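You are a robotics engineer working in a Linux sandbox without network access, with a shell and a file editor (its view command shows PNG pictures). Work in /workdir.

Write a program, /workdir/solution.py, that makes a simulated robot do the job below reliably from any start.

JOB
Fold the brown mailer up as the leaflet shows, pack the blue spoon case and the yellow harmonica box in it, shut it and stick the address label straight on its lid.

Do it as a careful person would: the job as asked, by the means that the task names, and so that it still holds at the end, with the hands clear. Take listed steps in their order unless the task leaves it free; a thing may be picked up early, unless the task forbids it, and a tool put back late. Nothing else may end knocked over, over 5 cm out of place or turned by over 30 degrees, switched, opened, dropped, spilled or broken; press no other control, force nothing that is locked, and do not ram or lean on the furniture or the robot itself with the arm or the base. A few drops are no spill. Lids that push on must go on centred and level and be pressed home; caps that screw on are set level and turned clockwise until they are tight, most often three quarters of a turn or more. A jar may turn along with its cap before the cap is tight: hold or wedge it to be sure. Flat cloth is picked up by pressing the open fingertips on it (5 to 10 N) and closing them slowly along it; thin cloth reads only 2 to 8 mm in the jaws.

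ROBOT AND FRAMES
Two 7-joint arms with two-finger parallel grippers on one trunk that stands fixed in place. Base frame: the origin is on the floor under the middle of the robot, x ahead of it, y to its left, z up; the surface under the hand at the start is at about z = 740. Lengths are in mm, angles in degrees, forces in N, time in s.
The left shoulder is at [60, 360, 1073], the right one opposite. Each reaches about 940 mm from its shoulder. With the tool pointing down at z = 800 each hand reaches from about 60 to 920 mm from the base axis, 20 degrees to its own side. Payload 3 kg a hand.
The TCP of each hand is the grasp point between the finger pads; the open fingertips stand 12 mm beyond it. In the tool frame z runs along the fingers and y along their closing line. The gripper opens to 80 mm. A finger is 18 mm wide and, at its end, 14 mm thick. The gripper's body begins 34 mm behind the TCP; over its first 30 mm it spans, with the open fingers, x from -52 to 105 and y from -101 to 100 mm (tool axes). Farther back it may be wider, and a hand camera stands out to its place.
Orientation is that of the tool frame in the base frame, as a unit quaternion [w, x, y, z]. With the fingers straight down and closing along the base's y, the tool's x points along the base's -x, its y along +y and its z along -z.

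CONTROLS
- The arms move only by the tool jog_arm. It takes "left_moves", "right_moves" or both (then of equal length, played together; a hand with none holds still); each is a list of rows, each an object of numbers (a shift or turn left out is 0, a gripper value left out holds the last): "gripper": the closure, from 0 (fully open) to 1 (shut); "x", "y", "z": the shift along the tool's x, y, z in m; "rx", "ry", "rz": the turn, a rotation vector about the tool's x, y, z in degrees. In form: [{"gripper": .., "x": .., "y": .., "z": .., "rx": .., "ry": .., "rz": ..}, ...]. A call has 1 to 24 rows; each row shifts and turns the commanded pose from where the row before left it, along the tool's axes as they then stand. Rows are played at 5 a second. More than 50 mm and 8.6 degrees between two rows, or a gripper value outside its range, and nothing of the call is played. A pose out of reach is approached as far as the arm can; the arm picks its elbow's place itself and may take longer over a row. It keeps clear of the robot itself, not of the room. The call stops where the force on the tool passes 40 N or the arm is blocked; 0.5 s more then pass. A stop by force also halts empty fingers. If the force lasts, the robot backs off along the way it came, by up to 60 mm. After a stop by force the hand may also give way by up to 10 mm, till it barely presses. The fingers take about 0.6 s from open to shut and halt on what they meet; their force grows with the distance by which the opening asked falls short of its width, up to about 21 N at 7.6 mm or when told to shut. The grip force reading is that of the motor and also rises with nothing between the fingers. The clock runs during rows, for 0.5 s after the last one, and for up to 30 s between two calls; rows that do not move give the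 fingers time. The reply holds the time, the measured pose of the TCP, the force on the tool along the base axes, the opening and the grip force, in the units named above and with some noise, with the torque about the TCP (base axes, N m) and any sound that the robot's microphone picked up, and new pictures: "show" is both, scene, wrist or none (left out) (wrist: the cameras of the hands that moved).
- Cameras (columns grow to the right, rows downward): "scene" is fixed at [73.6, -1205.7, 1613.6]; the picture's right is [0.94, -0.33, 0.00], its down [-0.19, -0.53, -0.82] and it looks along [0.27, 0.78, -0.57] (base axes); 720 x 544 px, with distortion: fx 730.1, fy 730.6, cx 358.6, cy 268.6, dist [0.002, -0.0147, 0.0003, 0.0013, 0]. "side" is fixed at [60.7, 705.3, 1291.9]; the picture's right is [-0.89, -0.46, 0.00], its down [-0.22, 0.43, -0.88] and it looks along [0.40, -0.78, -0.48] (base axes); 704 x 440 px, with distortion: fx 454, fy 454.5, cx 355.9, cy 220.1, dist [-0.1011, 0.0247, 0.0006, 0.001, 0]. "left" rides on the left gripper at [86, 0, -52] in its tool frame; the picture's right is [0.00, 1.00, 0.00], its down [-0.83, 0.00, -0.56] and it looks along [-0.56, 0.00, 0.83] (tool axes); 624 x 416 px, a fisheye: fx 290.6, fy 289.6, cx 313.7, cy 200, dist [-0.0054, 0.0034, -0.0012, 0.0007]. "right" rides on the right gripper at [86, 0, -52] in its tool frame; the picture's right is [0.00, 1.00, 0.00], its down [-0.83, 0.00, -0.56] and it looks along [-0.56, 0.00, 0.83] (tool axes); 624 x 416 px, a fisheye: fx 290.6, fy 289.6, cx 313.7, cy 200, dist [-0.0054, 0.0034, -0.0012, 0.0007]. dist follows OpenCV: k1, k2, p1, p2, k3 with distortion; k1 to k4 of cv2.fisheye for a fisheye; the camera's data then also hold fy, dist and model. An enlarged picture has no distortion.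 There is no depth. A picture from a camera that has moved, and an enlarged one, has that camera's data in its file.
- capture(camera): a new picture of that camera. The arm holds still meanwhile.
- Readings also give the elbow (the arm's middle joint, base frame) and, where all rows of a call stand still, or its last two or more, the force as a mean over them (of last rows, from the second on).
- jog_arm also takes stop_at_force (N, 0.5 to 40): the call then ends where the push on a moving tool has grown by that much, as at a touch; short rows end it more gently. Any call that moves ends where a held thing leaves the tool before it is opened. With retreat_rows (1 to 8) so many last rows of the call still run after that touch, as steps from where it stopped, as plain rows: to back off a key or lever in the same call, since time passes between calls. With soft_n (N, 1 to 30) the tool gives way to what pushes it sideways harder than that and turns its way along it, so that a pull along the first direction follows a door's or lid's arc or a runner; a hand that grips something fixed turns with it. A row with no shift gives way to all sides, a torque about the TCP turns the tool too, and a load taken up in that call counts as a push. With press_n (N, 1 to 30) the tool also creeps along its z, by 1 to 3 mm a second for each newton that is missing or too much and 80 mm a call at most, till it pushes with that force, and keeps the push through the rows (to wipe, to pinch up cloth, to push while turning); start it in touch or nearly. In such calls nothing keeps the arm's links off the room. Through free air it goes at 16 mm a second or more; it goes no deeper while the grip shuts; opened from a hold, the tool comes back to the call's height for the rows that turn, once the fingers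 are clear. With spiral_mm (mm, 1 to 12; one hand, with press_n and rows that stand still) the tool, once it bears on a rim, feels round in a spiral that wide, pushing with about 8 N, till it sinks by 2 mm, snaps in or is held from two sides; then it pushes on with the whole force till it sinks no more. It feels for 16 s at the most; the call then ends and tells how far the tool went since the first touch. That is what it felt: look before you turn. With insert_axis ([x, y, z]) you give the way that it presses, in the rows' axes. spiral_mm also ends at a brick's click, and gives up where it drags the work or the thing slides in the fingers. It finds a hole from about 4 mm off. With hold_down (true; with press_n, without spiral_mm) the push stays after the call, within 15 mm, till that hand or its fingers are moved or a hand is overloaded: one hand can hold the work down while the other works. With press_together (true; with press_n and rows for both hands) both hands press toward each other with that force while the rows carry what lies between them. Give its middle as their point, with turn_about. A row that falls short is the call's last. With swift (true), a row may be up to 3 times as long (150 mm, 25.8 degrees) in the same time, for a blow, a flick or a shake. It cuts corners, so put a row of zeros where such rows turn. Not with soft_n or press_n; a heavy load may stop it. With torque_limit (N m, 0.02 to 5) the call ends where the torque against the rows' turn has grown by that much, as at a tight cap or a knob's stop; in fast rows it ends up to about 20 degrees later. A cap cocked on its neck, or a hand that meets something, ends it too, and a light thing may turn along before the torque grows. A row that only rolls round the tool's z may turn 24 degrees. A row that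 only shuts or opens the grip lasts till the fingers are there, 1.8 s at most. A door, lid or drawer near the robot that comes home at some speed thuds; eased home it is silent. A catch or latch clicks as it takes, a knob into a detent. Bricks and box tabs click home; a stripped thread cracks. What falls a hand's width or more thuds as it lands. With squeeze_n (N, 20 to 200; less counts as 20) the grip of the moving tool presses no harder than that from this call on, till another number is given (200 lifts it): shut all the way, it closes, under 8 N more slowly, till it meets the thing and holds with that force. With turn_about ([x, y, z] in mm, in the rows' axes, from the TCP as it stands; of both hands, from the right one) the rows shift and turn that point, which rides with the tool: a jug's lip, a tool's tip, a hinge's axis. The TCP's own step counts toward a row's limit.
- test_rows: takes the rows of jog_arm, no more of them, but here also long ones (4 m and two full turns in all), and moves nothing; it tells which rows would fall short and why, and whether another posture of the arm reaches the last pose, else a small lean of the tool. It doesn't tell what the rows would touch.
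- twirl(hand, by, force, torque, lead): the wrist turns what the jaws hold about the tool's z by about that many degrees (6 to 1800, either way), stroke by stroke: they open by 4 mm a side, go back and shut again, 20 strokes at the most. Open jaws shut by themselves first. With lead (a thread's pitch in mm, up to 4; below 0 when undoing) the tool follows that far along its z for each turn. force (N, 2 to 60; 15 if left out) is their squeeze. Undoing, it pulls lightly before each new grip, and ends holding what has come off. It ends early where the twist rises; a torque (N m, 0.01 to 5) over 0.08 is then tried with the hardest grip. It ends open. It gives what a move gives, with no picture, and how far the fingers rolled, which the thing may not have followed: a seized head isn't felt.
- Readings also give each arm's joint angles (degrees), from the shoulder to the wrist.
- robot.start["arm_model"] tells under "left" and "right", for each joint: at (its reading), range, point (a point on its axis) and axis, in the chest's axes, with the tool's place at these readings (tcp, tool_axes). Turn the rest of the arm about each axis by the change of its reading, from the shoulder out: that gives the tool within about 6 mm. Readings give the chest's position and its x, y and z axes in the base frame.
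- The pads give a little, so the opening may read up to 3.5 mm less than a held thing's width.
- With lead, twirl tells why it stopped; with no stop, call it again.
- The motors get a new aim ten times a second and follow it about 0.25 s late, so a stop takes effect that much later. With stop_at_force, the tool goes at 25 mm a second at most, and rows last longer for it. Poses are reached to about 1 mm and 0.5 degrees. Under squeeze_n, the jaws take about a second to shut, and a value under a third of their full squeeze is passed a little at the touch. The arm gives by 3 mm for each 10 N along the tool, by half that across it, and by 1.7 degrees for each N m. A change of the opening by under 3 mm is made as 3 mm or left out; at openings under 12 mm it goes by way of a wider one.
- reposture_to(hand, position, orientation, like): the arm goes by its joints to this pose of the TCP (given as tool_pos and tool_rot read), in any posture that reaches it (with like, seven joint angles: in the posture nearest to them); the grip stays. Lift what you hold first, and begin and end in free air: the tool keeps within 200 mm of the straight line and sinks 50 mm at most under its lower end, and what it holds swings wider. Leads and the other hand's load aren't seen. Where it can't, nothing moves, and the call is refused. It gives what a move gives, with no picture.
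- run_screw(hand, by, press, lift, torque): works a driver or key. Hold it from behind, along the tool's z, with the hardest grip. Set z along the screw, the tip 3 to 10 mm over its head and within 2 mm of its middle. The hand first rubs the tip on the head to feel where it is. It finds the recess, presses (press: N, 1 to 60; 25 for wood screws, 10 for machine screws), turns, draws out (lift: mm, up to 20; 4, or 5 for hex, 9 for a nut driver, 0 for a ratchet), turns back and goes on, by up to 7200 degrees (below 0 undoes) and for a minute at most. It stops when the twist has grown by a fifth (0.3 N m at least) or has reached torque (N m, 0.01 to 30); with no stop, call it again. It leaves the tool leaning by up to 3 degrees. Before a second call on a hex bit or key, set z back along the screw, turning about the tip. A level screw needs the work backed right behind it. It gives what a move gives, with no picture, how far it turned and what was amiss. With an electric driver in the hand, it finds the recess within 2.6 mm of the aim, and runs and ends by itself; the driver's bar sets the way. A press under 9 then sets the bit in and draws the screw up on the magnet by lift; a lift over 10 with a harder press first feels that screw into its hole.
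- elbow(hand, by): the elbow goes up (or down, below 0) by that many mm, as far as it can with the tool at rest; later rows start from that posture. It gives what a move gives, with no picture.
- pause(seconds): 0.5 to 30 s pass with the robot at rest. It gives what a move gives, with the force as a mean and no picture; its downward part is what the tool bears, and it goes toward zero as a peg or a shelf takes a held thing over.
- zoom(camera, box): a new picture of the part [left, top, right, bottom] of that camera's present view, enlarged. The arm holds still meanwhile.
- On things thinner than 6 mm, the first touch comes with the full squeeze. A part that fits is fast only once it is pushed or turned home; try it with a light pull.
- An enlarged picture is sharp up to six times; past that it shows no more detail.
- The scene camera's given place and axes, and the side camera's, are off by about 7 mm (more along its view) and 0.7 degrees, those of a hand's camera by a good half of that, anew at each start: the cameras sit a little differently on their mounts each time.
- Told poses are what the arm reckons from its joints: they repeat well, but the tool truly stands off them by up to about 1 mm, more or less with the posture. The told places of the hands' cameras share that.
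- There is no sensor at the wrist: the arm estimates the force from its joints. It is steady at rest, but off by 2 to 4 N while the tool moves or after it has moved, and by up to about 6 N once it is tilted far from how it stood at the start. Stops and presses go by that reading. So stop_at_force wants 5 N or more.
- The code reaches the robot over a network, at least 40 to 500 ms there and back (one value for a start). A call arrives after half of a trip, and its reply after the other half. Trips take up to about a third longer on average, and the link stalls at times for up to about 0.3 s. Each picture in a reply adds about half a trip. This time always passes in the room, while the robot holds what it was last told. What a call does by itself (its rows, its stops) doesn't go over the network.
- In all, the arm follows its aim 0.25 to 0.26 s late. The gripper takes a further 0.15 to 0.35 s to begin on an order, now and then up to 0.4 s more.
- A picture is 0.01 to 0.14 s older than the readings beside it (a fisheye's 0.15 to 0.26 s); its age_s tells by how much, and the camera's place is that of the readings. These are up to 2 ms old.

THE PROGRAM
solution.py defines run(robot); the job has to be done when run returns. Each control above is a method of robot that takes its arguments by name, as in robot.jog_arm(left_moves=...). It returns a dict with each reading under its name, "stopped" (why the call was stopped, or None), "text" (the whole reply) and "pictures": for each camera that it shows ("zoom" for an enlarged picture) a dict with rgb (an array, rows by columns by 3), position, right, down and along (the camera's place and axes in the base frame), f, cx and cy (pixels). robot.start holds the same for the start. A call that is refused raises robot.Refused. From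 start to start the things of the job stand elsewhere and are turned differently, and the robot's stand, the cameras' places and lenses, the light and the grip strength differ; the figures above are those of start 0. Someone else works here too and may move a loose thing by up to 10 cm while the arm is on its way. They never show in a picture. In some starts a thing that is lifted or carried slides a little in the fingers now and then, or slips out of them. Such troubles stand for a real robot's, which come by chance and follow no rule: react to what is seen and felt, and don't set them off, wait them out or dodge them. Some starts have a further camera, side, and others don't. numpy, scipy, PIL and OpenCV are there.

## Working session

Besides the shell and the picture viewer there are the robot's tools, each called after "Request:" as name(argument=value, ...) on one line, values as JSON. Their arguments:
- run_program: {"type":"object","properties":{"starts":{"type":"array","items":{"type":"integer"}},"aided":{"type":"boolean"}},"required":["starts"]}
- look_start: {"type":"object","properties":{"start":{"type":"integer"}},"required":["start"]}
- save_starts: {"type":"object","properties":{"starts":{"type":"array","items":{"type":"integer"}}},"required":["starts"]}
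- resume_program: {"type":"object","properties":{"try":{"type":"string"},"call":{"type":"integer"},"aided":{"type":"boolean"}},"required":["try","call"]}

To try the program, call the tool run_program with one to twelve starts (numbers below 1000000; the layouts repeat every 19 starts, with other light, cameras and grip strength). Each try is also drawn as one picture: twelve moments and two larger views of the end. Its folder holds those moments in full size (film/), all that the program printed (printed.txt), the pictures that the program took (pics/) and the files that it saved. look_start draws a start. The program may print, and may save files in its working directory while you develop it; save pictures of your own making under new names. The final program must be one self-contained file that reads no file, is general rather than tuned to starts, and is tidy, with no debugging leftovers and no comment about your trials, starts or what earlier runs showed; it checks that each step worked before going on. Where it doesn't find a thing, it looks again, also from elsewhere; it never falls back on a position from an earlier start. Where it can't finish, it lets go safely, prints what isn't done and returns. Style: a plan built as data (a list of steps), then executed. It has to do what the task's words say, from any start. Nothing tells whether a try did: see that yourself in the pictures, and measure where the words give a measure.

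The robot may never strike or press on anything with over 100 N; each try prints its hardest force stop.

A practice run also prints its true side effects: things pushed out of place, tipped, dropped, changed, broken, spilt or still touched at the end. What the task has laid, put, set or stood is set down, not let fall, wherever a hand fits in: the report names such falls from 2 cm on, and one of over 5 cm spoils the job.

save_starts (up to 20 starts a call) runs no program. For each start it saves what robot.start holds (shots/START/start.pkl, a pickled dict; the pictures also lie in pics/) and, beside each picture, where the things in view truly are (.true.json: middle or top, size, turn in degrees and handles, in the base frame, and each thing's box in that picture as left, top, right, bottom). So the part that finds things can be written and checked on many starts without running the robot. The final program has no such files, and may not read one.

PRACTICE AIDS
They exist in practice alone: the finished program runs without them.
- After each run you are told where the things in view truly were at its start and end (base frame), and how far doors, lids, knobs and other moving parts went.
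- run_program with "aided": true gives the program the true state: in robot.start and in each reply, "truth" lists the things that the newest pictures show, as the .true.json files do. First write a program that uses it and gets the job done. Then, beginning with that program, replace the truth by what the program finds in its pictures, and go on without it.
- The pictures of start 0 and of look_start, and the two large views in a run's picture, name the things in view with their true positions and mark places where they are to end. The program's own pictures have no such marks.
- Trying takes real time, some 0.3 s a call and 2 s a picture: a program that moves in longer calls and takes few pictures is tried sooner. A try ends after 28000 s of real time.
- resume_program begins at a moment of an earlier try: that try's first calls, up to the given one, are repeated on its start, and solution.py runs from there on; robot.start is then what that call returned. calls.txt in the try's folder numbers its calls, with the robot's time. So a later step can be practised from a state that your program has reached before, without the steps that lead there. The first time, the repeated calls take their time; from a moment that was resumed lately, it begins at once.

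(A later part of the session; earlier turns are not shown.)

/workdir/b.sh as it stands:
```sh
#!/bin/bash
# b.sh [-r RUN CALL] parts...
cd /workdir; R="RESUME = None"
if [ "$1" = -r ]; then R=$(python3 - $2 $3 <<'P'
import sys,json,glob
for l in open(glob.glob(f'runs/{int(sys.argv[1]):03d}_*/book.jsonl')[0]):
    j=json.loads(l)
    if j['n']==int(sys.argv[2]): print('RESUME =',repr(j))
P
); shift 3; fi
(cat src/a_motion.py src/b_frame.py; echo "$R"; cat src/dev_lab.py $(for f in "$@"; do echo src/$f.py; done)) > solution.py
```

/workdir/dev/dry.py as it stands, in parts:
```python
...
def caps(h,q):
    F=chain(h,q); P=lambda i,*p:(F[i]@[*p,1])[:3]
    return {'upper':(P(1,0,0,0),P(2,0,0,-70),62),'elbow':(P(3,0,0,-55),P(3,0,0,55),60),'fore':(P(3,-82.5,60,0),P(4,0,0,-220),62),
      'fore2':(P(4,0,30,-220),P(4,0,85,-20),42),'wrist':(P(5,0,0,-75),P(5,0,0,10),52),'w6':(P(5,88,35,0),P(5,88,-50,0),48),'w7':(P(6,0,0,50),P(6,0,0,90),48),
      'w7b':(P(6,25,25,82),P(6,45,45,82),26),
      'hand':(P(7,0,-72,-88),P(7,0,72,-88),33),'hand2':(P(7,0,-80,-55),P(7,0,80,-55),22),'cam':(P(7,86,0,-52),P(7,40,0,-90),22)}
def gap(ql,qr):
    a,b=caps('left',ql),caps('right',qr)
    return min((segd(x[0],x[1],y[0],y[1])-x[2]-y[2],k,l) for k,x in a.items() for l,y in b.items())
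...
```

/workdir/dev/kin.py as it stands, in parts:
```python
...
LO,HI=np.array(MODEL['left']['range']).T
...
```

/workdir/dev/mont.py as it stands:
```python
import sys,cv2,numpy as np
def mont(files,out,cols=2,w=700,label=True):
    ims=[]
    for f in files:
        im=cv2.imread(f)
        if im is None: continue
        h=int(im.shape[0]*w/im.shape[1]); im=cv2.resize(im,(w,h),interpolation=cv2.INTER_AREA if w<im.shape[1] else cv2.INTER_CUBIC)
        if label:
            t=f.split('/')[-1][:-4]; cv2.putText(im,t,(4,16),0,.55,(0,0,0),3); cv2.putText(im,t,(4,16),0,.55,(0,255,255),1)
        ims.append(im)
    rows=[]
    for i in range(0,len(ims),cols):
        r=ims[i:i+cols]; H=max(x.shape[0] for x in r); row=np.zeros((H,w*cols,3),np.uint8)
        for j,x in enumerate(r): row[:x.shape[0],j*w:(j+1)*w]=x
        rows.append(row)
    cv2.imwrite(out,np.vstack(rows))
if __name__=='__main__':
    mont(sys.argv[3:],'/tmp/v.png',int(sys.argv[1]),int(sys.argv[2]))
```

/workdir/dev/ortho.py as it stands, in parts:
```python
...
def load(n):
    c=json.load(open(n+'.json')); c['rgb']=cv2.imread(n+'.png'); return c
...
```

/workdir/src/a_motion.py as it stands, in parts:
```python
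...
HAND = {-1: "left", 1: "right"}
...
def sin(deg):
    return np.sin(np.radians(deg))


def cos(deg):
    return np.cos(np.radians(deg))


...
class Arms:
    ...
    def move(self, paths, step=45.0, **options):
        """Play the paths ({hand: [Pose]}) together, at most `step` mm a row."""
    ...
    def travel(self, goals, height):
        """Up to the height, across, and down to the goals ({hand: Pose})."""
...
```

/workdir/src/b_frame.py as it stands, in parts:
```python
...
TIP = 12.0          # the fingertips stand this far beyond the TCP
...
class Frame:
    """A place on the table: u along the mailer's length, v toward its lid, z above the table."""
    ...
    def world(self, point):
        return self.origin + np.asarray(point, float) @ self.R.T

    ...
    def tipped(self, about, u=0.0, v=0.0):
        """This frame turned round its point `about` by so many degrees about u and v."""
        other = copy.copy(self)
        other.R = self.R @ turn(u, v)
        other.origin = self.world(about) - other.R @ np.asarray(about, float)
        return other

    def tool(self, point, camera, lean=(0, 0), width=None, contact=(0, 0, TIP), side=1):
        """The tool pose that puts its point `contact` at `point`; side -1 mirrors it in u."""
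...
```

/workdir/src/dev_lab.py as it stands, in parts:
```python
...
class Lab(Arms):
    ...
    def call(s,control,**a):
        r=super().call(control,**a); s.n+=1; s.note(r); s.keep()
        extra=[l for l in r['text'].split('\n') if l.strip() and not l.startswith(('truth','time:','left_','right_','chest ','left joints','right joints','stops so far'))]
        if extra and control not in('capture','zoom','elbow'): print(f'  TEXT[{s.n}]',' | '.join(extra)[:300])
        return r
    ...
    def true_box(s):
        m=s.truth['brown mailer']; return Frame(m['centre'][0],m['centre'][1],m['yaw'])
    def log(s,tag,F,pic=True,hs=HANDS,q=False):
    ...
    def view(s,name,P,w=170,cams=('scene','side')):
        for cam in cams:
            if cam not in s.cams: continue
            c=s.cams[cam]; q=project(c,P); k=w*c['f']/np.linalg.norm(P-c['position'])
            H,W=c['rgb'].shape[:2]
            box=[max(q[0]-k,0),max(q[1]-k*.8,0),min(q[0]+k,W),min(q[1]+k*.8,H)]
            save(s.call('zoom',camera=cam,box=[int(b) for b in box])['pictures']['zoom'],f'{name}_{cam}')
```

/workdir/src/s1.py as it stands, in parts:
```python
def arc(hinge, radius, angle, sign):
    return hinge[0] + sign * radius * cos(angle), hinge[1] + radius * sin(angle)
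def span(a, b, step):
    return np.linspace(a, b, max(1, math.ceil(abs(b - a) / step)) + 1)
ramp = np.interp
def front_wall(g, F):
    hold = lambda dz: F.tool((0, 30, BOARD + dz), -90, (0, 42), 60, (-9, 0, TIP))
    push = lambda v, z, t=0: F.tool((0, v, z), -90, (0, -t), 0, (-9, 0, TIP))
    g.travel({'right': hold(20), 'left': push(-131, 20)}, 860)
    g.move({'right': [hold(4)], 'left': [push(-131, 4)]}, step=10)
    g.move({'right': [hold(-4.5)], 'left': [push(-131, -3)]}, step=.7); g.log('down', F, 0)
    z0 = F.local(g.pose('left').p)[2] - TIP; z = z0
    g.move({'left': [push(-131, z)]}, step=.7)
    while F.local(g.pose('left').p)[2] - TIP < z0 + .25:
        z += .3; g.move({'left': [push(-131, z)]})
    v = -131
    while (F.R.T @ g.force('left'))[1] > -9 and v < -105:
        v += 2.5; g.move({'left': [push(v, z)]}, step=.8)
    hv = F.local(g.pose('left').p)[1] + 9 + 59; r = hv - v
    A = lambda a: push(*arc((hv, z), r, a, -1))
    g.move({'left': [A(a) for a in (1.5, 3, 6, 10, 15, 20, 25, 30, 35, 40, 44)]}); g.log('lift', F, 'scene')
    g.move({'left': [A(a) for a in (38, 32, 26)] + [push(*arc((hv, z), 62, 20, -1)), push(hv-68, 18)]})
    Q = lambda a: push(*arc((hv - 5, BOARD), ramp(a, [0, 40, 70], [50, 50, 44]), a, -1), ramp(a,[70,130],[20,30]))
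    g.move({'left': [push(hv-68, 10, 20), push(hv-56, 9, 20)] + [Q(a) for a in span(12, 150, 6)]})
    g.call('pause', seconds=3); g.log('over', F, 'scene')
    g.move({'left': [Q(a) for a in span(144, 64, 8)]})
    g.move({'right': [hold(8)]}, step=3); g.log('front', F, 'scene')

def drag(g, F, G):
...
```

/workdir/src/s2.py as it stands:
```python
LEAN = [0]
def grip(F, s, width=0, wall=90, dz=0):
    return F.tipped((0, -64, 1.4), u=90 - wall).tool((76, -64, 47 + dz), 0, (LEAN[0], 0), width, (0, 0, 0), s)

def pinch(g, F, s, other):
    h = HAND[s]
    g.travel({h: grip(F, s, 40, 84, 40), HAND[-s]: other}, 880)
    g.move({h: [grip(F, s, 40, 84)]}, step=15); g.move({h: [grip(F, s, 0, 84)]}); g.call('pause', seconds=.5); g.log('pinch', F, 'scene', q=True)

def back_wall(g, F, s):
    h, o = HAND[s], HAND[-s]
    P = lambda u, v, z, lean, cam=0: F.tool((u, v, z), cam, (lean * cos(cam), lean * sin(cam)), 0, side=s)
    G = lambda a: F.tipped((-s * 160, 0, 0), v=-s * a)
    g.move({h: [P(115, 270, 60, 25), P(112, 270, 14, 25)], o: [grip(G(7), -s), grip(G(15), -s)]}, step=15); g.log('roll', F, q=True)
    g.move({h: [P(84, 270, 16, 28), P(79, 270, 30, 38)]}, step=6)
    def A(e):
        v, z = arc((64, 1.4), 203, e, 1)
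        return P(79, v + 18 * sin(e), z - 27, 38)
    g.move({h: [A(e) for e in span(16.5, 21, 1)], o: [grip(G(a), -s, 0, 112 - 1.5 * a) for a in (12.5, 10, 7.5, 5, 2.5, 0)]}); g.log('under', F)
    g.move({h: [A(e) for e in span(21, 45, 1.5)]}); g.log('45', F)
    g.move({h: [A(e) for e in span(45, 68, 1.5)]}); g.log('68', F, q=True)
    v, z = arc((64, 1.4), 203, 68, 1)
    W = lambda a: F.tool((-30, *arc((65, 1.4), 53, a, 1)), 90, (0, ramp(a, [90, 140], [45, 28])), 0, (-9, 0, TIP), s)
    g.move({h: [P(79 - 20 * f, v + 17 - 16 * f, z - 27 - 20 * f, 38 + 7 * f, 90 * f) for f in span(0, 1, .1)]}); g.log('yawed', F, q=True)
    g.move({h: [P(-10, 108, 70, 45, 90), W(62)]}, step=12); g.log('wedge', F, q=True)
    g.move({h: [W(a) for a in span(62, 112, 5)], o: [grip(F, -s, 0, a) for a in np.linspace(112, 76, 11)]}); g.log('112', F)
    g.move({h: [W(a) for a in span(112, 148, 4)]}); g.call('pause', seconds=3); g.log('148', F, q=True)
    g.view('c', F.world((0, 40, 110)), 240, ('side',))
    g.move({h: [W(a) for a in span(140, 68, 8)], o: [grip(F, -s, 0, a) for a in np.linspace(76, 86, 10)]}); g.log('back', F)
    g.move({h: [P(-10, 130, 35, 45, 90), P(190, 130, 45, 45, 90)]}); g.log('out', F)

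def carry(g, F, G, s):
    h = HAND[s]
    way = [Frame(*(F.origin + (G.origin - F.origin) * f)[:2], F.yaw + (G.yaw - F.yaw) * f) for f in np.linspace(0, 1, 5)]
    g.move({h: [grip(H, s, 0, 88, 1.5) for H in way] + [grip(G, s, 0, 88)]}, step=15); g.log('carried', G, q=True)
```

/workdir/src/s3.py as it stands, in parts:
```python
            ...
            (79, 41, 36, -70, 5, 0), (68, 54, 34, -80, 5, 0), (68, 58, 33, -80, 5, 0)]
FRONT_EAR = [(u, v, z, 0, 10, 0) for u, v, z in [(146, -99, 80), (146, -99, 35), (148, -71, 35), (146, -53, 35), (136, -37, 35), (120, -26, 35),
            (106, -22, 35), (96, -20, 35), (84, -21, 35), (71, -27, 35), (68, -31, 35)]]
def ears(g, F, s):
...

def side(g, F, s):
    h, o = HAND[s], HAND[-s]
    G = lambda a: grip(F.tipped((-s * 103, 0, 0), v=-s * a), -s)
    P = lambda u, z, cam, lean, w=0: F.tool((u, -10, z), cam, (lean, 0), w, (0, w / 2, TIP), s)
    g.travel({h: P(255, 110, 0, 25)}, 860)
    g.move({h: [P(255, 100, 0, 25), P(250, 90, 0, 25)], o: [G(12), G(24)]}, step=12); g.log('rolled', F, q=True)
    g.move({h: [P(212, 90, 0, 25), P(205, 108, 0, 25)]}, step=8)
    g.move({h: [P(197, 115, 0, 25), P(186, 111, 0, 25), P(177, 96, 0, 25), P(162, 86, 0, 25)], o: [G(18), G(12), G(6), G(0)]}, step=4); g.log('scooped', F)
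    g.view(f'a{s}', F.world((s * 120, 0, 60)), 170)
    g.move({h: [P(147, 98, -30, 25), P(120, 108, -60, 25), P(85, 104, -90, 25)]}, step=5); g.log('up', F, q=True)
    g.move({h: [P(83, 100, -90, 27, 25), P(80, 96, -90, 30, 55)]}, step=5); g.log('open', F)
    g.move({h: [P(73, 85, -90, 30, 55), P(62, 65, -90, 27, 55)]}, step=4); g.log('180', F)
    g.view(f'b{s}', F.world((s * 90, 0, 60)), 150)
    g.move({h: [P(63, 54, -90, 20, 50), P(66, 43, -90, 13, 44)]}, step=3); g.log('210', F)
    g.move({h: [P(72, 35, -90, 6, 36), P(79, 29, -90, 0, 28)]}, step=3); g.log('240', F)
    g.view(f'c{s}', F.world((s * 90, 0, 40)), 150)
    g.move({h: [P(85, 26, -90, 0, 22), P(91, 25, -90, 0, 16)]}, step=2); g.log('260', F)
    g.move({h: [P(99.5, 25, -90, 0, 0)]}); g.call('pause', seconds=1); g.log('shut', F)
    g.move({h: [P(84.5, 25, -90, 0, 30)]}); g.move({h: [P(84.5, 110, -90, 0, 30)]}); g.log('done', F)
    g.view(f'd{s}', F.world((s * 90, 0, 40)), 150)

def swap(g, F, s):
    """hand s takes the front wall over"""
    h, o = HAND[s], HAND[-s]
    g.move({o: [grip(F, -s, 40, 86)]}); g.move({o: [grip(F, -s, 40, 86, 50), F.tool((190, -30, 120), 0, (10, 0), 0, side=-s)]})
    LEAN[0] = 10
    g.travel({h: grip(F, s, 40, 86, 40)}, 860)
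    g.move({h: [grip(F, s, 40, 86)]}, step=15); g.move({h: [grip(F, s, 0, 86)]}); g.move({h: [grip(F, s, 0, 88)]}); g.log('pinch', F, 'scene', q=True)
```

```bash
cd /workdir/runs && cat 044_start10/printed.txt 046_start10/printed.txt | cut -c1-260 | grep -v "^  File\|^    \|Traceback"; python3 - <<'P'
import json,glob
j=json.load(open(glob.glob('/workdir/shots/10/pics/*scene.true.json')[0]))
for t in (j['things'] if isinstance(j,dict) else j):
    print({k:v for k,v in t.items() if k not in('box','box_px')})
P
```

```text
  TEXT[73] right hand out of reach, approached as far as the arm can: row 1
[76] 90    L[-76.3 -67.1 48. ] F[-1 -1 2] w3 q[72  27 -31 137  75  23 -116] R[112.2 35.6 48.6] F[0 2 2] w0 q[25 29  2 127 30 21 -43] box[0 -1 2] -90 0 rlwin=1 rbear=100 bwal=74 fwal=88
[80] back   L[-76.2 -66.9 48. ] F[1 0 1] w3 q[72  27 -31 137  75  23 -116] R[68.5 58.2 44.3] F[0 -2 1] w0 q[15 35 13 118 -7 26 21] box[0 0 2] -89 0 rbear=164 bwal=61
[83] free   L[-76. -67.1 47.9] F[0 -2 0] w3 R[148.5 40.7 107.8] F[0 0 0] w0 box[1 -1 2] -90 0 rbear=96
  TEXT[85] right hand out of reach, approached as far as the arm can: row 1
[88] 90    L[-76.4 -66.8 47.8] F[-1 1 0] w3 q[72  27 -31 137  75  23 -116] R[108.4 -22.5 45.5] F[3 1 1] w0 q[2 27 23 138 -5 13 -62] box[-1 0 2] -89 0 rfear=97
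[92] front  L[-76.2 -67.  47.9] F[-1 -1 0] w3 q[71  27 -30 137  75  23 -116] R[70. -31.1 46.4] F[2 2 2] w0 q[8 28 22 136 -6 13 -57] box[1 -1 2] -90 0 bwal=62 rfear=153
[95] free   L[-76.2 -66.8 47.9] F[0 0 0] w3 R[142.5 -26.1 105.5] F[1 0 1] w0 box[0 -1 2] -90 0 rfear=89
  TEXT[97] right hand out of reach, approached as far as the arm can: row 1
  TEXT[98] stopped in row 4 (right hand): the force on the tool passed its limit at 40 N (the readings are from after the stop); the commanded pose is now the measured one
<run_path>.Trouble: stopped in row 4 (right hand): the force on the tool passed its limit at 40 N (the readings are from after the stop); the commanded pose is now the measured one
[102] pinch  L[-192.5 -31.7 132.2] F[1 -1 -1] w0 q[76  11 -54 145  38  30 -100] R[75.8 -65.7 46.4] F[0 1 1] w3 q[8 25 22 143 -12  7 -50] box[1 0 2] -90 0 rfear=89
[107] 90    L[-112.9  34.3  49.8] F[-1 0 0] w0 q[54 33 -27 124 54 30 -58] R[75.7 -65.4 46.5] F[0 0 2] w3 q[9 25 22 143 -12  7 -50] box[1 0 2] -90 0 lbear=96
[111] back   L[-68.5 56.6 45.1] F[0 -1 1] w0 q[65 42 -36 115 49 36 -15] R[75.9 -65.3 46.9] F[-1 0 2] w3 q[9 25 22 143 -12  7 -50] box[1 1 2] -90 0 bwal=61 lbear=160
[114] free   L[-149.1  39.4 108.5] F[0 0 0] w0 R[75.7 -65.4 46.8] F[0 0 3] w3 box[1 0 2] -90 0 lbear=94
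[119] 90    L[-108.6 -23.3  47.1] F[-2 -1 0] w0 q[55  27 -22 134  51  23 -102] R[76.2 -65.2 46.8] F[2 2 2] w3 q[9 25 22 143 -12  7 -50] box[2 2 2] -91 0 lfear=92 bwal=62
[123] front  L[-70.4 -31.8 48.1] F[1 -1 0] w0 q[58 28 -20 132 50 22 -97] R[75.9 -65.5 46.8] F[1 0 2] w3 q[8 25 22 143 -12  7 -50] box[1 0 2] -90 0 lfear=155 bwal=63
[126] free   L[-142.4 -27.5 107.3] F[0 -1 0] w0 R[76. -65.4 46.7] F[0 1 2] w3 box[1 0 2] -90 0 lfear=90
[130] rolled  L[-255.2 -10.3 101.6] F[2 -2 1] w0 q[42  15 -32 142  61  38 -132] R[96.8 -63.7 54. ] F[-2 2 3] w3 q[-36 43 53 148 -12 -2 -71] box[11 0 43] -90 24 rowal=24 fwal=90
[134] scooped L[-167.2 -11.  98.3] F[-2 -2 2] w0 R[75.7 -63.8 47.1] F[1 0 2] w3 box[2 1 2] -90 0 liwal=7 lwtop=8 lowal=54 rowal=10
[139] up    L[-89.8 -10.8 116. ] F[-1 -2 0] w0 q[60 19 -30 134 66 34 -26] R[76.2 -63.5 47.4] F[0 4 2] w3 q[6 26 25 142 -8 10 -53] box[3 2 2] -91 0 liwal=13 lwtop=19 lowal=90 lfear=92
[142] open   L[-109.5 -10.4  94.6] F[1 -2 3] w55 R[76. -63.5 46.6] F[-1 0 1] w3 box[2 1 2] -90 0 lwtop=28 lbear=95
[145] 180   L[-93.2 -10.  67.3] F[-5 -1 10] w55 R[76.9 -63.7 46.5] F[3 0 1] w3 box[3 1 1] -90 0 liwal=75 lwtop=15 lfear=98 bwal=65 lbear=93
  TEXT[148] stopped in row 6 (left hand): the force on the tool passed its limit at 43 N (the readings are from after the stop); the commanded pose is now the measured one
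<run_path>.Trouble: stopped in row 6 (left hand): the force on the tool passed its limit at 43 N (the readings are from after the stop); the commanded pose is now the measured one
{'name': 'brown mailer', 'centre': [423.0, 22.0, 741.0], 'size': [206.0, 128.0, 3.0], 'yaw': -108.0, 'tilt': 0, 'foot_top_z': [740.0, 743.0]}
{'name': 'blue spoon case', 'centre': [384.0, 392.0, 756.0], 'size': [120.0, 42.0, 22.0], 'yaw': -146.0, 'tilt': 0, 'foot_top_z': [745.0, 767.0]}
{'name': 'brown mailer inside', 'top': [426.0, 20.0, 743.0], 'size': [162.0, 101.0], 'yaw': -108.0}
{'name': 'yellow harmonica box', 'centre': [429.0, 317.0, 757.0], 'size': [110.0, 34.0, 24.0], 'yaw': -153.0, 'tilt': 0, 'foot_top_z': [745.0, 769.0]}
{'name': 'address label', 'centre': [398.0, -409.0, 815.0], 'size': [66.0, 95.0, 0.0], 'yaw': -118.0, 'tilt': 0, 'foot_top_z': [814.0, 816.0]}
{'name': 'sold tray', 'centre': [406.0, 354.0, 745.0], 'size': [150.0, 190.0, 11.0], 'yaw': -149.0, 'tilt': 0, 'foot_top_z': [740.0, 751.0]}
{'name': 'mailer leaflet', 'centre': [856.0, -1.0, 873.0], 'size': [420.0, 193.0, 265.0], 'yaw': -94.0, 'tilt': 0, 'foot_top_z': [740.0, 1005.0]}
{'name': 'brown mailer tuck flap', 'centre': [683.0, -63.0, 741.0], 'handles': [[700.0, -68.0, 741.0]], 'moves': 'turns', 'axis': [-0.31, -0.95, 0.0], 'pivot': [658.0, -55.0, 741.0], 'now': -0.0, 'shut_open': [90.0, 0.0]}
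{'name': 'brown mailer right lid wing', 'centre': [566.0, -144.0, 741.0], 'handles': [[573.0, -168.0, 741.0]], 'moves': 'turns', 'axis': [-0.95, 0.31, 0.0], 'pivot': [569.0, -123.0, 741.0], 'now': 0.0, 'shut_open': [90.0, 0.0]}
{'name': 'brown mailer left inner wall', 'centre': [484.0, 210.0, 741.0], 'handles': [[490.0, 230.0, 741.0]], 'moves': 'turns', 'axis': [0.95, -0.31, 0.0], 'pivot': [475.0, 182.0, 741.0], 'now': 0.0, 'shut_open': [90.0, 0.0]}
{'name': 'brown mailer lid', 'centre': [599.0, -35.0, 741.0], 'moves': 'turns', 'axis': [-0.31, -0.95, 0.0], 'pivot': [540.0, -16.0, 741.0], 'now': 0.0, 'shut_open': [90.0, 0.0]}
{'name': 'brown mailer left wall top', 'centre': [474.0, 179.0, 741.0], 'moves': 'turns', 'axis': [0.95, -0.31, 0.0], 'pivot': [472.0, 176.0, 741.0], 'now': 0.0, 'shut_open': [90.0, 0.0]}
{'name': 'brown mailer left outer wall', 'centre': [463.0, 148.0, 741.0], 'moves': 'turns', 'axis': [0.95, -0.31, 0.0], 'pivot': [454.0, 120.0, 741.0], 'now': 0.0, 'shut_open': [90.0, 0.0]}
{'name': 'brown mailer left front ear', 'centre': [374.0, 172.0, 741.0], 'handles': [[385.0, 193.0, 741.0]], 'moves': 'turns', 'axis': [0.95, -0.31, 0.0], 'pivot': [364.0, 146.0, 741.0], 'now': -0.0, 'shut_open': [90.0, 0.0]}
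{'name': 'brown mailer right back ear', 'centre': [471.0, -129.0, 741.0], 'handles': [[460.0, -150.0, 741.0]], 'moves': 'turns', 'axis': [-0.95, 0.31, 0.0], 'pivot': [482.0, -103.0, 741.0], 'now': 0.0, 'shut_open': [90.0, 0.0]}
{'name': 'brown mailer back wall', 'centre': [512.0, -7.0, 741.0], 'moves': 'turns', 'axis': [-0.31, -0.95, 0.0], 'pivot': [484.0, 2.0, 741.0], 'now': -0.0, 'shut_open': [90.0, 0.0]}
```

```bash
cd /workdir/runs && cat 031_start10/printed.txt | cut -c1-260; cat 043_start10/calls.txt | sed -n 50,72p | cut -c1-140; ls 043_start10; cat 020_start*/printed.txt | head -3 | cut -c1-200
```

```text
[2] start  L[ 0.2 -142.5  30.9] F[1 0 0] w0 R[0.2 13.9 18. ] F[3 3 14] w60 box[0 0 1] -91 0 fwal=17
[8] 120   L[1.1 -56.8 49.7] F[-1 -5 3] w0 R[0.7 40. 17.6] F[6 -5 29] w60 box[0 2 1] -91 0 fwal=116
[11] to140  L[0.9 -44.7 41.3] F[-1 -2 5] w0 R[0.6 40.1 17.6] F[7 -5 30] w60 box[0 2 1] -91 0 fwal=135 lfear=-1 rfear=-1
[14] to155  L[1. -38.9 34.2] F[-3 -4 12] w0 R[0.6 40.2 17.6] F[7 -5 29] w60 box[0 2 1] -91 0 fwal=146 lfear=-28 rfear=-28
[17] to170  L[1.1 -34.8 27.8] F[-4 -3 23] w0 R[0.6 40.3 17.6] F[6 -5 29] w60 box[0 2 1] -91 0 fwal=159 lfear=-73 rfear=-73
[19]  free  L[-0. -89.5 53.9] F[-1 0 2] w0 R[0.6 40.3 17.6] F[6 -5 30] w60 box[0 3 1] -91 0 fwal=94 lfear=-39 rfear=-39
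  TEXT[20] stopped in row 10 (right hand): the force on the tool passed its limit at 40 N (the readings are from after the stop); the commanded pose is now the measured one
Traceback (most recent call last):
  File "solution.py", line 243, in run
    g.move({'left': [push(-85,80,20),push(-45,75,25,0,9),B(108)]+[B(a) for a in np.r_[np.arange(100,low,-8),low]]}); g.call('pause',seconds=3); g.log(f'back{low}', F, 'scene')
    ~~~~~~^^^^^^^^^^^^^^^^^^^^^^^^^^^^^^^^^^^^^^^^^^^^^^^^^^^^^^^^^^^^^^^^^^^^^^^^^^^^^^^^^^^^^^^^^^^^^^^^^^^^^^^^^
  File "solution.py", line 91, in move
    raise Trouble(reply["stopped"] or "an arm fell short of its pose")
<run_path>.Trouble: stopped in row 10 (right hand): the force on the tool passed its limit at 40 N (the readings are from after the stop); the commanded pose is now the measured one
50 97.8 s capture
51 101.5 s jog_arm
52 101.9 s capture
53 102.5 s capture
54 105.8 s jog_arm
55 106.1 s capture
56 106.7 s capture
57 109.8 s jog_arm
58 113.7 s pause
59 114.0 s capture
60 114.6 s capture
61 115.2 s zoom
62 118.4 s jog_arm
63 118.8 s capture
64 119.4 s capture
65 121.7 s jog_arm
66 122.1 s capture
67 122.7 s capture
68 126.8 s jog_arm
69 129.7 s jog_arm
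70 130.1 s capture
71 130.7 s capture
72 133.3 s jog_arm
book.jsonl
c_side.json
c_side.png
calls.txt
e11_scene.json
e11_scene.png
e11_side.json
e11_side.png
film
film.png
pics
printed.txt
solution.py
[3] hold       t=11 L[-336.1  171.6  294.9] F[ 0.9 -0.  -0.8] w80.0 g0 R[ 54.6 -30.4  15.7] F[ 3.2 -5.1 23.4] w80.0 g0 box[0. 0. 1.] -81 0 
  STOP None [(array([37.3, 41.1, 20.2]), [49.0, -10.3, 5.6, 161.8, -88.3, 17.9, -16.3])]
Traceback (most recent call last):
```

```bash
cd /workdir && cat > src/t6.py <<'P'
def run(robot):
    g = Lab(robot); F = g.F; LEAN[0] = 15; s = 1; h, o = 'right', 'left'
    W = lambda a: F.tool((-30, *arc((65, 1.4), 53, a, 1)), 90, (0, ramp(a, [90, 140, 170], [45, 28, 18])), 0, (-9, 0, TIP), s)
    g.move({h: [W(112)], o: [grip(F, -s, 0, 66)]}); g.log('112', F, 'scene', q=True)
    for a, b in ((112, 148), (148, 158), (158, 168)):
        g.move({h: [W(x) for x in span(a, b, 4)]}); g.log(str(b), F, q=True)
    g.call('pause', seconds=3); g.log('held', F)
    g.view('c', F.world((0, 40, 80)), 240)
    g.move({h: [W(a) for a in span(160, 68, 8)], o: [grip(F, -s, 0, a) for a in np.linspace(66, 88, 13)]}); g.log('back', F)
    P = lambda u, v, z, lean, cam=0: F.tool((u, v, z), cam, (lean * cos(cam), lean * sin(cam)), 0, side=s)
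    g.move({h: [P(-10, 140, 35, 45, 90), P(190, 140, 45, 45, 90)]}); g.log('out', F)
    G = Frame(520, 0, -90); g.travel({'right': F.tool((200, 60, 100), 0, (20, 0), 0)}, 840); carry(g, F, G, -1)
    g.view('d', G.world((0, 40, 80)), 240)
P
./b.sh -r 43 56 s1 s2 s3 t6
```

```text
(no output)
```

Request:
resume_program(try="043_start10", call=56, aided=true)

```text
start 10: the program crashed; ended at 118 s after 9 calls; force stops 1, the hardest at 41 N; side effects: sold box front is still touched; sold box back is still touched; sold box lid is still touched; picture: runs/048_start10/film.png
truly, at the start (base frame, mm): brown mailer middle [423.0, 22.0, 741.0], turned -108.0 degrees; blue spoon case middle [384.0, 392.0, 756.0], turned -146.0 degrees; brown mailer inside top [426.0, 20.0, 743.0], turned -108.0 degrees; yellow harmonica box middle [429.0, 317.0, 757.0], turned -153.0 degrees; address label middle [398.0, -409.0, 815.0], turned -118.0 degrees; sold tray middle [406.0, 354.0, 745.0], turned -149.0 degrees; mailer leaflet middle [856.0, -1.0, 873.0], turned -94.0 degrees; brown mailer tuck flap middle [683.0, -63.0, 741.0], turned to -0.0 degrees (shut 90.0, open 0.0); brown mailer right lid wing middle [566.0, -144.0, 741.0], turned to 0.0 degrees (shut 90.0, open 0.0); brown mailer left inner wall middle [484.0, 210.0, 741.0], turned to 0.0 degrees (shut 90.0, open 0.0); brown mailer lid middle [599.0, -35.0, 741.0], turned to 0.0 degrees (shut 90.0, open 0.0); brown mailer left wall top middle [474.0, 179.0, 741.0], turned to 0.0 degrees (shut 90.0, open 0.0); brown mailer left outer wall middle [463.0, 148.0, 741.0], turned to 0.0 degrees (shut 90.0, open 0.0); brown mailer left front ear middle [374.0, 172.0, 741.0], turned to -0.0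 degrees (shut 90.0, open 0.0); brown mailer right back ear middle [471.0, -129.0, 741.0], turned to 0.0 degrees (shut 90.0, open 0.0); brown mailer back wall middle [512.0, -7.0, 741.0], turned to -0.0 degrees (shut 90.0, open 0.0)
truly, at the end (base frame, mm): brown mailer middle [421.0, -34.0, 741.0], turned -94.0 degrees; blue spoon case middle [384.0, 392.0, 756.0], turned -146.0 degrees; brown mailer inside top [425.0, -35.0, 743.0], turned -94.0 degrees; yellow harmonica box middle [429.0, 317.0, 757.0], turned -153.0 degrees; address label middle [398.0, -409.0, 815.0], turned -118.0 degrees; brown mailer back wall middle [462.0, -37.0, 760.0], turned to 142.2 degrees (shut 90.0, open 0.0); brown mailer left front ear middle [355.0, 99.0, 767.0], turned to -1.0 degrees (shut 90.0, open 0.0); brown mailer lid middle [422.0, -34.0, 838.0], turned to -37.2 degrees (shut 90.0, open 0.0); brown mailer front wall middle [346.0, -29.0, 768.0], turned to 67.0 degrees (shut 90.0, open 0.0); brown mailer left back ear middle [476.0, 90.0, 765.0], turned to -16.0 degrees (shut 90.0, open 0.0); brown mailer left lid wing middle [430.0, 79.0, 840.0], turned to -0.3 degrees (shut 90.0, open 0.0); brown mailer left outer wall middle [430.0, 98.0, 742.0], turned to 0.1 degrees (shut 90.0, open 0.0); brown mailer left wall top middle [432.0, 131.0, 742.0], turned to 1.1 degrees (shut 90.0, open 0.0); brown mailer left inner wall middle [435.0, 163.0, 743.0], turned to 1.2 degrees (shut 90.0, open 0.0); brown mailer tuck flap middle [399.0, -33.0, 923.0], turned to 1.0 degrees (shut 90.0, open 0.0); brown mailer right back ear middle [459.0, -164.0, 765.0], turned to -16.0 degrees (shut 90.0, open 0.0)
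truly, parts that move: brown mailer tuck flap turns from 90 (shut) to 0 (open) degrees: -0 at the start, -0 to 4.5 on the way, 1 at the end; brown mailer right lid wing turns from 90 (shut) to 0 (open) degrees: 0 at the start, -6.8 to 0 on the way, -1.3 at the end; brown mailer left inner wall turns from 90 (shut) to 0 (open) degrees: 0 at the start, 0 to 4.6 on the way, 1.2 at the end; brown mailer lid turns from 90 (shut) to 0 (open) degrees: 0 at the start, -40 to 23.6 on the way, -37.2 at the end; brown mailer left wall top turns from 90 (shut) to 0 (open) degrees: 0 at the start, 0 to 5 on the way, 1.1 at the end; brown mailer left outer wall turns from 90 (shut) to 0 (open) degrees: 0 at the start, 0 to 2.2 on the way, 0.1 at the end; brown mailer left front ear turns from 90 (shut) to 0 (open) degrees: -0 at the start, -11.5 to -0 on the way, -1 at the end; brown mailer right back ear turns from 90 (shut) to 0 (open) degrees: 0 at the start, -16 to 0 on the way, -16 at the end
[58] 112   L[-76.1 -83.9 44.1] F[-1 -3 1] w3 q[106  33 -44 141 146  12 -170] R[-30.8 61.  55.1] F[4 4 4] w0 q[-22  80  71  96 -46  84 -115] box[0 -3 3] -93 1 lid=10 bwal=109 fwal=68
[61] 148   L[-76.2 -85.3 44. ] F[-2 -6 2] w3 q[107  32 -44 141 146  12 -170] R[-30.2 38.6 43.4] F[6 11 15] w0 q[-26  76  70 109 -56  73 -107] box[1 -5 1] -94 0 lid=-29 rbear=-3 bwal=137 lbear=-3 fwal=67
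[64] 158   L[-76.2 -85.4 44. ] F[-2 -6 2] w3 q[107  32 -44 141 146  12 -170] R[-30.3 34.8 40.5] F[11 8 26] w0 q[-27  75  70 111 -59  70 -105] box[1 -5 1] -94 0 lid=-40 rbear=-15 bwal=144 lbear=-15
  TEXT[65] stopped in row 4 (right hand): the force on the tool passed its limit at 41 N (the readings are from after the stop); the commanded pose is now the measured one
Traceback (most recent call last):
  File "solution.py", line 370, in run
    g.move({h: [W(x) for x in span(a, b, 4)]}); g.log(str(b), F, q=True)
    ~~~~~~^^^^^^^^^^^^^^^^^^^^^^^^^^^^^^^^^^^^
  File "solution.py", line 92, in move
    raise Trouble(reply["stopped"] or "an arm fell short of its pose")
<run_path>.Trouble: stopped in row 4 (right hand): the force on the tool passed its limit at 41 N (the readings are from after the stop); the commanded pose is now the measured one
```

```bash
cd /workdir/runs/048_start10 && ls pics && python3 - <<'P'
import cv2,glob
fs=sorted(glob.glob('pics/*_side.png'))[-1],sorted(glob.glob('pics/*_scene.png'))[-1]
a=cv2.imread(fs[0]); b=cv2.imread(fs[1])
cv2.imwrite('/tmp/a.png',a[60:340,150:550]); cv2.imwrite('/tmp/b.png',b[130:410,150:550])
P
python3 ../../dev/mont.py 2 750 /tmp/a.png /tmp/b.png
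```

```text
073_side.json
073_side.png
076_scene.json
076_scene.png
078_scene.json
078_scene.png
079_side.json
079_side.png
081_scene.json
081_scene.png
082_side.json
082_side.png
```

View /tmp/v.png

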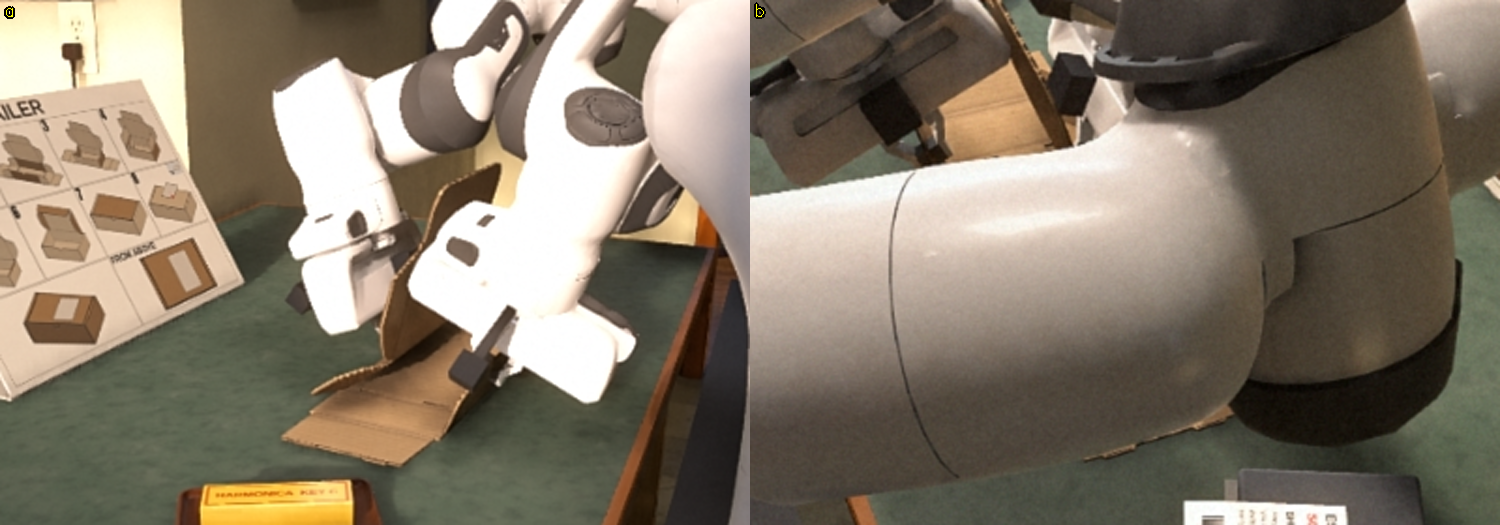

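```bash
cd /workdir && python3 - <<'P'
import sys; sys.path.insert(0,'dev')
from dry import *
np.set_printoptions(precision=0,suppress=True)
ql=np.array([107,32,-44,141,146,12,-170.]); qr=np.array([-27,75,70,111,-59,70,-105.])
for k,v in caps('right',qr).items(): print(k,v)
print(gap(ql,qr)); print(LO,HI)
P
python3 - <<'P'
import cv2,glob
fs=sorted(glob.glob('/workdir/runs/048_start10/pics/*_scene.png'))[-1]
import shutil; shutil.copy(fs,'/tmp/b.png')
P
ls runs/048_start10/film; python3 dev/mont.py 2 720 /tmp/b.png $(ls runs/048_start10/film/* | tail -1)
```

```text
upper (array([  60., -360., 1073.]), array([ 272., -468., 1137.]), 62)
elbow (array([ 370., -410., 1177.]), array([ 377., -456., 1078.]), 60)
fore (array([ 465., -389., 1114.]), array([ 482., -295., 1072.]), 62)
fore2 (array([ 455., -286., 1083.]), array([ 440.,  -88., 1022.]), 42)
wrist (array([ 452.,  -73., 1011.]), array([ 526., -100.,  980.]), 52)
w6 (array([ 558.,  -15., 1008.]), array([526., -12., 929.]), 48)
w7 (array([526., -12., 929.]), array([511., -11., 892.]), 48)
w7b (array([517.,  24., 900.]), array([519.,  53., 900.]), 26)
hand (array([506.,  62., 866.]), array([496., -81., 865.]), 33)
hand2 (array([494.,  71., 835.]), array([483., -88., 834.]), 22)
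cam (array([567., -14., 800.]), array([538., -12., 852.]), 22)
(np.float64(53.97293743070452), 'hand2', 'hand')
[-164.  -99. -164.    6. -164.  -33. -209.] [164.  99. 164. 174. 164. 179. 119.]
00_0s.png
01_13s.png
02_28s.png
03_38s.png
04_51s.png
05_67s.png
06_74s.png
07_85s.png
08_97s.png
09_108s.png
10_112s.png
11_118s.png
```

View /tmp/v.png

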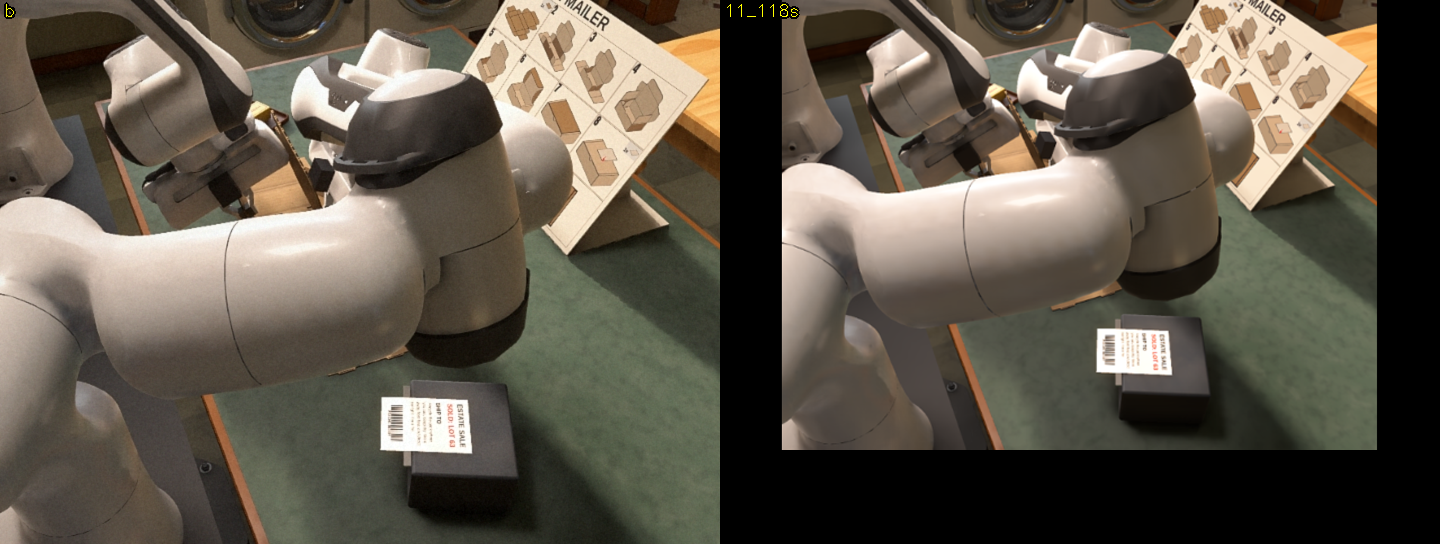

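```bash
cd /workdir && python3 - <<'P'
import re
s=open('src/s1.py').read()
s=s.replace("span(12, 150, 6)","span(12, 164, 6)").replace("span(144, 64, 8)","span(156, 70, 8)")
open('src/s1.py','w').write(s)
s=open('src/s2.py').read()
s=s.replace("def grip(F, s, width=0, wall=90, dz=0):\n    return F.tipped((0, -64, 1.4), u=90 - wall).tool((76, -64, 47 + dz), 0, (LEAN[0], 0), width, (0, 0, 0), s)",
"def grip(F, s, width=0, wall=90, dz=0):\n    return F.tipped((0, -64, 1.4), u=90 - wall).tool((76, -64, 47 + dz), 0, (LEAN[0], 0), width, (0, 0, 0), s)")
s=s.replace("grip(F, s, 40, 84, 40)","grip(F, s, 40, 90, 40)").replace("grip(F, s, 40, 84)","grip(F, s, 40, 90)").replace("grip(F, s, 0, 84)","grip(F, s, 0, 90)")
s=s.replace("np.linspace(112, 76, 11)","np.linspace(112, 80, 11)").replace("span(112, 148, 4)","span(112, 144, 4)").replace("np.linspace(76, 86, 10)","np.linspace(80, 89, 10)")
s=s.replace("    g.view('c', F.world((0, 40, 110)), 240, ('side',))\n","").replace("0, 88, 1.5","0, 89, 1.5").replace("grip(G, s, 0, 88)","grip(G, s, 0, 89)")
open('src/s2.py','w').write(s)
s=open('src/s3.py').read()
s=s.replace("[(146, -99, 80), (146, -99, 35), (148, -71, 35),","[(137, -116, 80), (137, -116, 35), (148, -76, 35),")
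a=s.index("def side(g, F, s):"); b=s.index("def swap")
s=s[:a]+'''def side_up(g, F, s):
    h, o = HAND[s], HAND[-s]
    G = lambda a: grip(F.tipped((-s * 103, 0, 0), v=-s * a), -s)
    P = lambda u, z, cam, lean, w=0: F.tool((u, -10, z), cam, (lean, 0), w, (0, w / 2, TIP), s)
    g.travel({h: P(255, 110, 0, 25)}, 860)
    g.move({h: [P(255, 100, 0, 25), P(250, 90, 0, 25)], o: [G(12), G(24)]}, step=12); g.log('rolled', F, q=True)
    g.move({h: [P(212, 90, 0, 25), P(205, 108, 0, 25)]}, step=8)
    g.move({h: [P(197, 115, 0, 25), P(186, 111, 0, 25), P(177, 96, 0, 25), P(162, 86, 0, 25)], o: [G(18), G(12), G(6), G(0)]}, step=4); g.log('scooped', F)
    g.move({h: [P(147, 98, -30, 25), P(120, 108, -60, 25), P(85, 104, -90, 25)]}, step=5)
    g.move({h: [P(83, 100, -90, 27, 25), P(80, 96, -90, 30, 55)]}, step=5); g.log('open', F)
    g.move({h: [P(73, 85, -90, 30, 55), P(65, 71, -90, 28, 55)]}, step=4); g.log('170', F)

def prop(g, F, s):
    """hand s lets the front wall go and pushes the lid forward"""
    h = HAND[s]
    P = lambda u, v, z: F.tool((u, v, z), 0, (38, 0), 0, side=s)
    def A(wall, lid):
        v, z = arc(arc((64, 1.4), 59, wall, 1), 144, wall + lid, 1); e = wall + lid
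        return P(79, v + 18 * sin(e), z - 27 * (1 - .7 * sin(e) ** 2))
    g.move({h: [grip(F, s, 0, 92)]}); g.move({h: [grip(F, s, 40, 90)]}); g.move({h: [grip(F, s, 40, 90, 40), P(220, -20, 130), P(220, 250, 110), P(79, 250, 110)]}); g.log('under', F, q=True)
    g.move({h: [A(w, l) for w, l in zip(np.linspace(62, 90, 6), np.linspace(-19, -5, 6))]}, step=8); g.log('push', F, q=True)

def side_down(g, F, s):
    h = HAND[s]
    P = lambda u, z, cam, lean, w=0: F.tool((u, -10, z), cam, (lean, 0), w, (0, w / 2, TIP), s)
    g.move({h: [P(62, 65, -90, 27, 55), P(63, 54, -90, 20, 50), P(66, 43, -90, 13, 44)]}, step=3); g.log('210', F)
    g.view(f'b{s}', F.world((s * 90, 0, 60)), 150)
    g.move({h: [P(72, 35, -90, 6, 36), P(79, 29, -90, 0, 28)]}, step=3); g.log('240', F)
    g.move({h: [P(85, 26, -90, 0, 22), P(91, 25, -90, 0, 16)]}, step=2); g.log('260', F)
    g.view(f'c{s}', F.world((s * 90, 0, 40)), 150)
    g.move({h: [P(99.5, 25, -90, 0, 0)]}); g.call('pause', seconds=1); g.log('shut', F)
    g.move({h: [P(84.5, 25, -90, 0, 30)]}); g.move({h: [P(84.5, 110, -90, 0, 30)]}); g.log('done', F)
    g.view(f'd{s}', F.world((s * 90, 0, 40)), 150)

'''+s[b:].replace("86","90").replace("88","90").replace("900","860")
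open('src/s3.py','w').write(s)
P
grep -n "def swap" -A8 src/s3.py
cat > src/t6.py <<'P'
def run(robot):
    g = Lab(robot); F = g.true_box(); LEAN[0] = 10
    drag(g, F, Frame(425, -40, -90)); F = g.true_box()
    front_wall(g, F); F = g.true_box()
    pinch(g, F, -1, F.tool((115, 270, 100), 0, (25, 0), 0)); back_wall(g, F, 1)
    G = Frame(520, 0, -90); g.travel({'right': F.tool((200, 60, 100), 0, (20, 0), 0)}, 840); carry(g, F, G, -1); ears(g, G, 1)
    swap(g, G, 1); ears(g, G, -1); side_up(g, G, -1); prop(g, G, 1); side_down(g, G, -1)
P
./b.sh s1 s2 s3 t6
```

```text
50:def swap(g, F, s):
51-    """hand s takes the front wall over"""
52-    h, o = HAND[s], HAND[-s]
53-    g.move({o: [grip(F, -s, 40, 90)]}); g.move({o: [grip(F, -s, 40, 90, 50), F.tool((190, -30, 120), 0, (10, 0), 0, side=-s)]})
54-    LEAN[0] = 10
55-    g.travel({h: grip(F, s, 40, 90, 40)}, 860)
56-    g.move({h: [grip(F, s, 40, 90)]}, step=15); g.move({h: [grip(F, s, 0, 90)]}); g.move({h: [grip(F, s, 0, 90)]}); g.log('pinch', F, 'scene', q=True)
```

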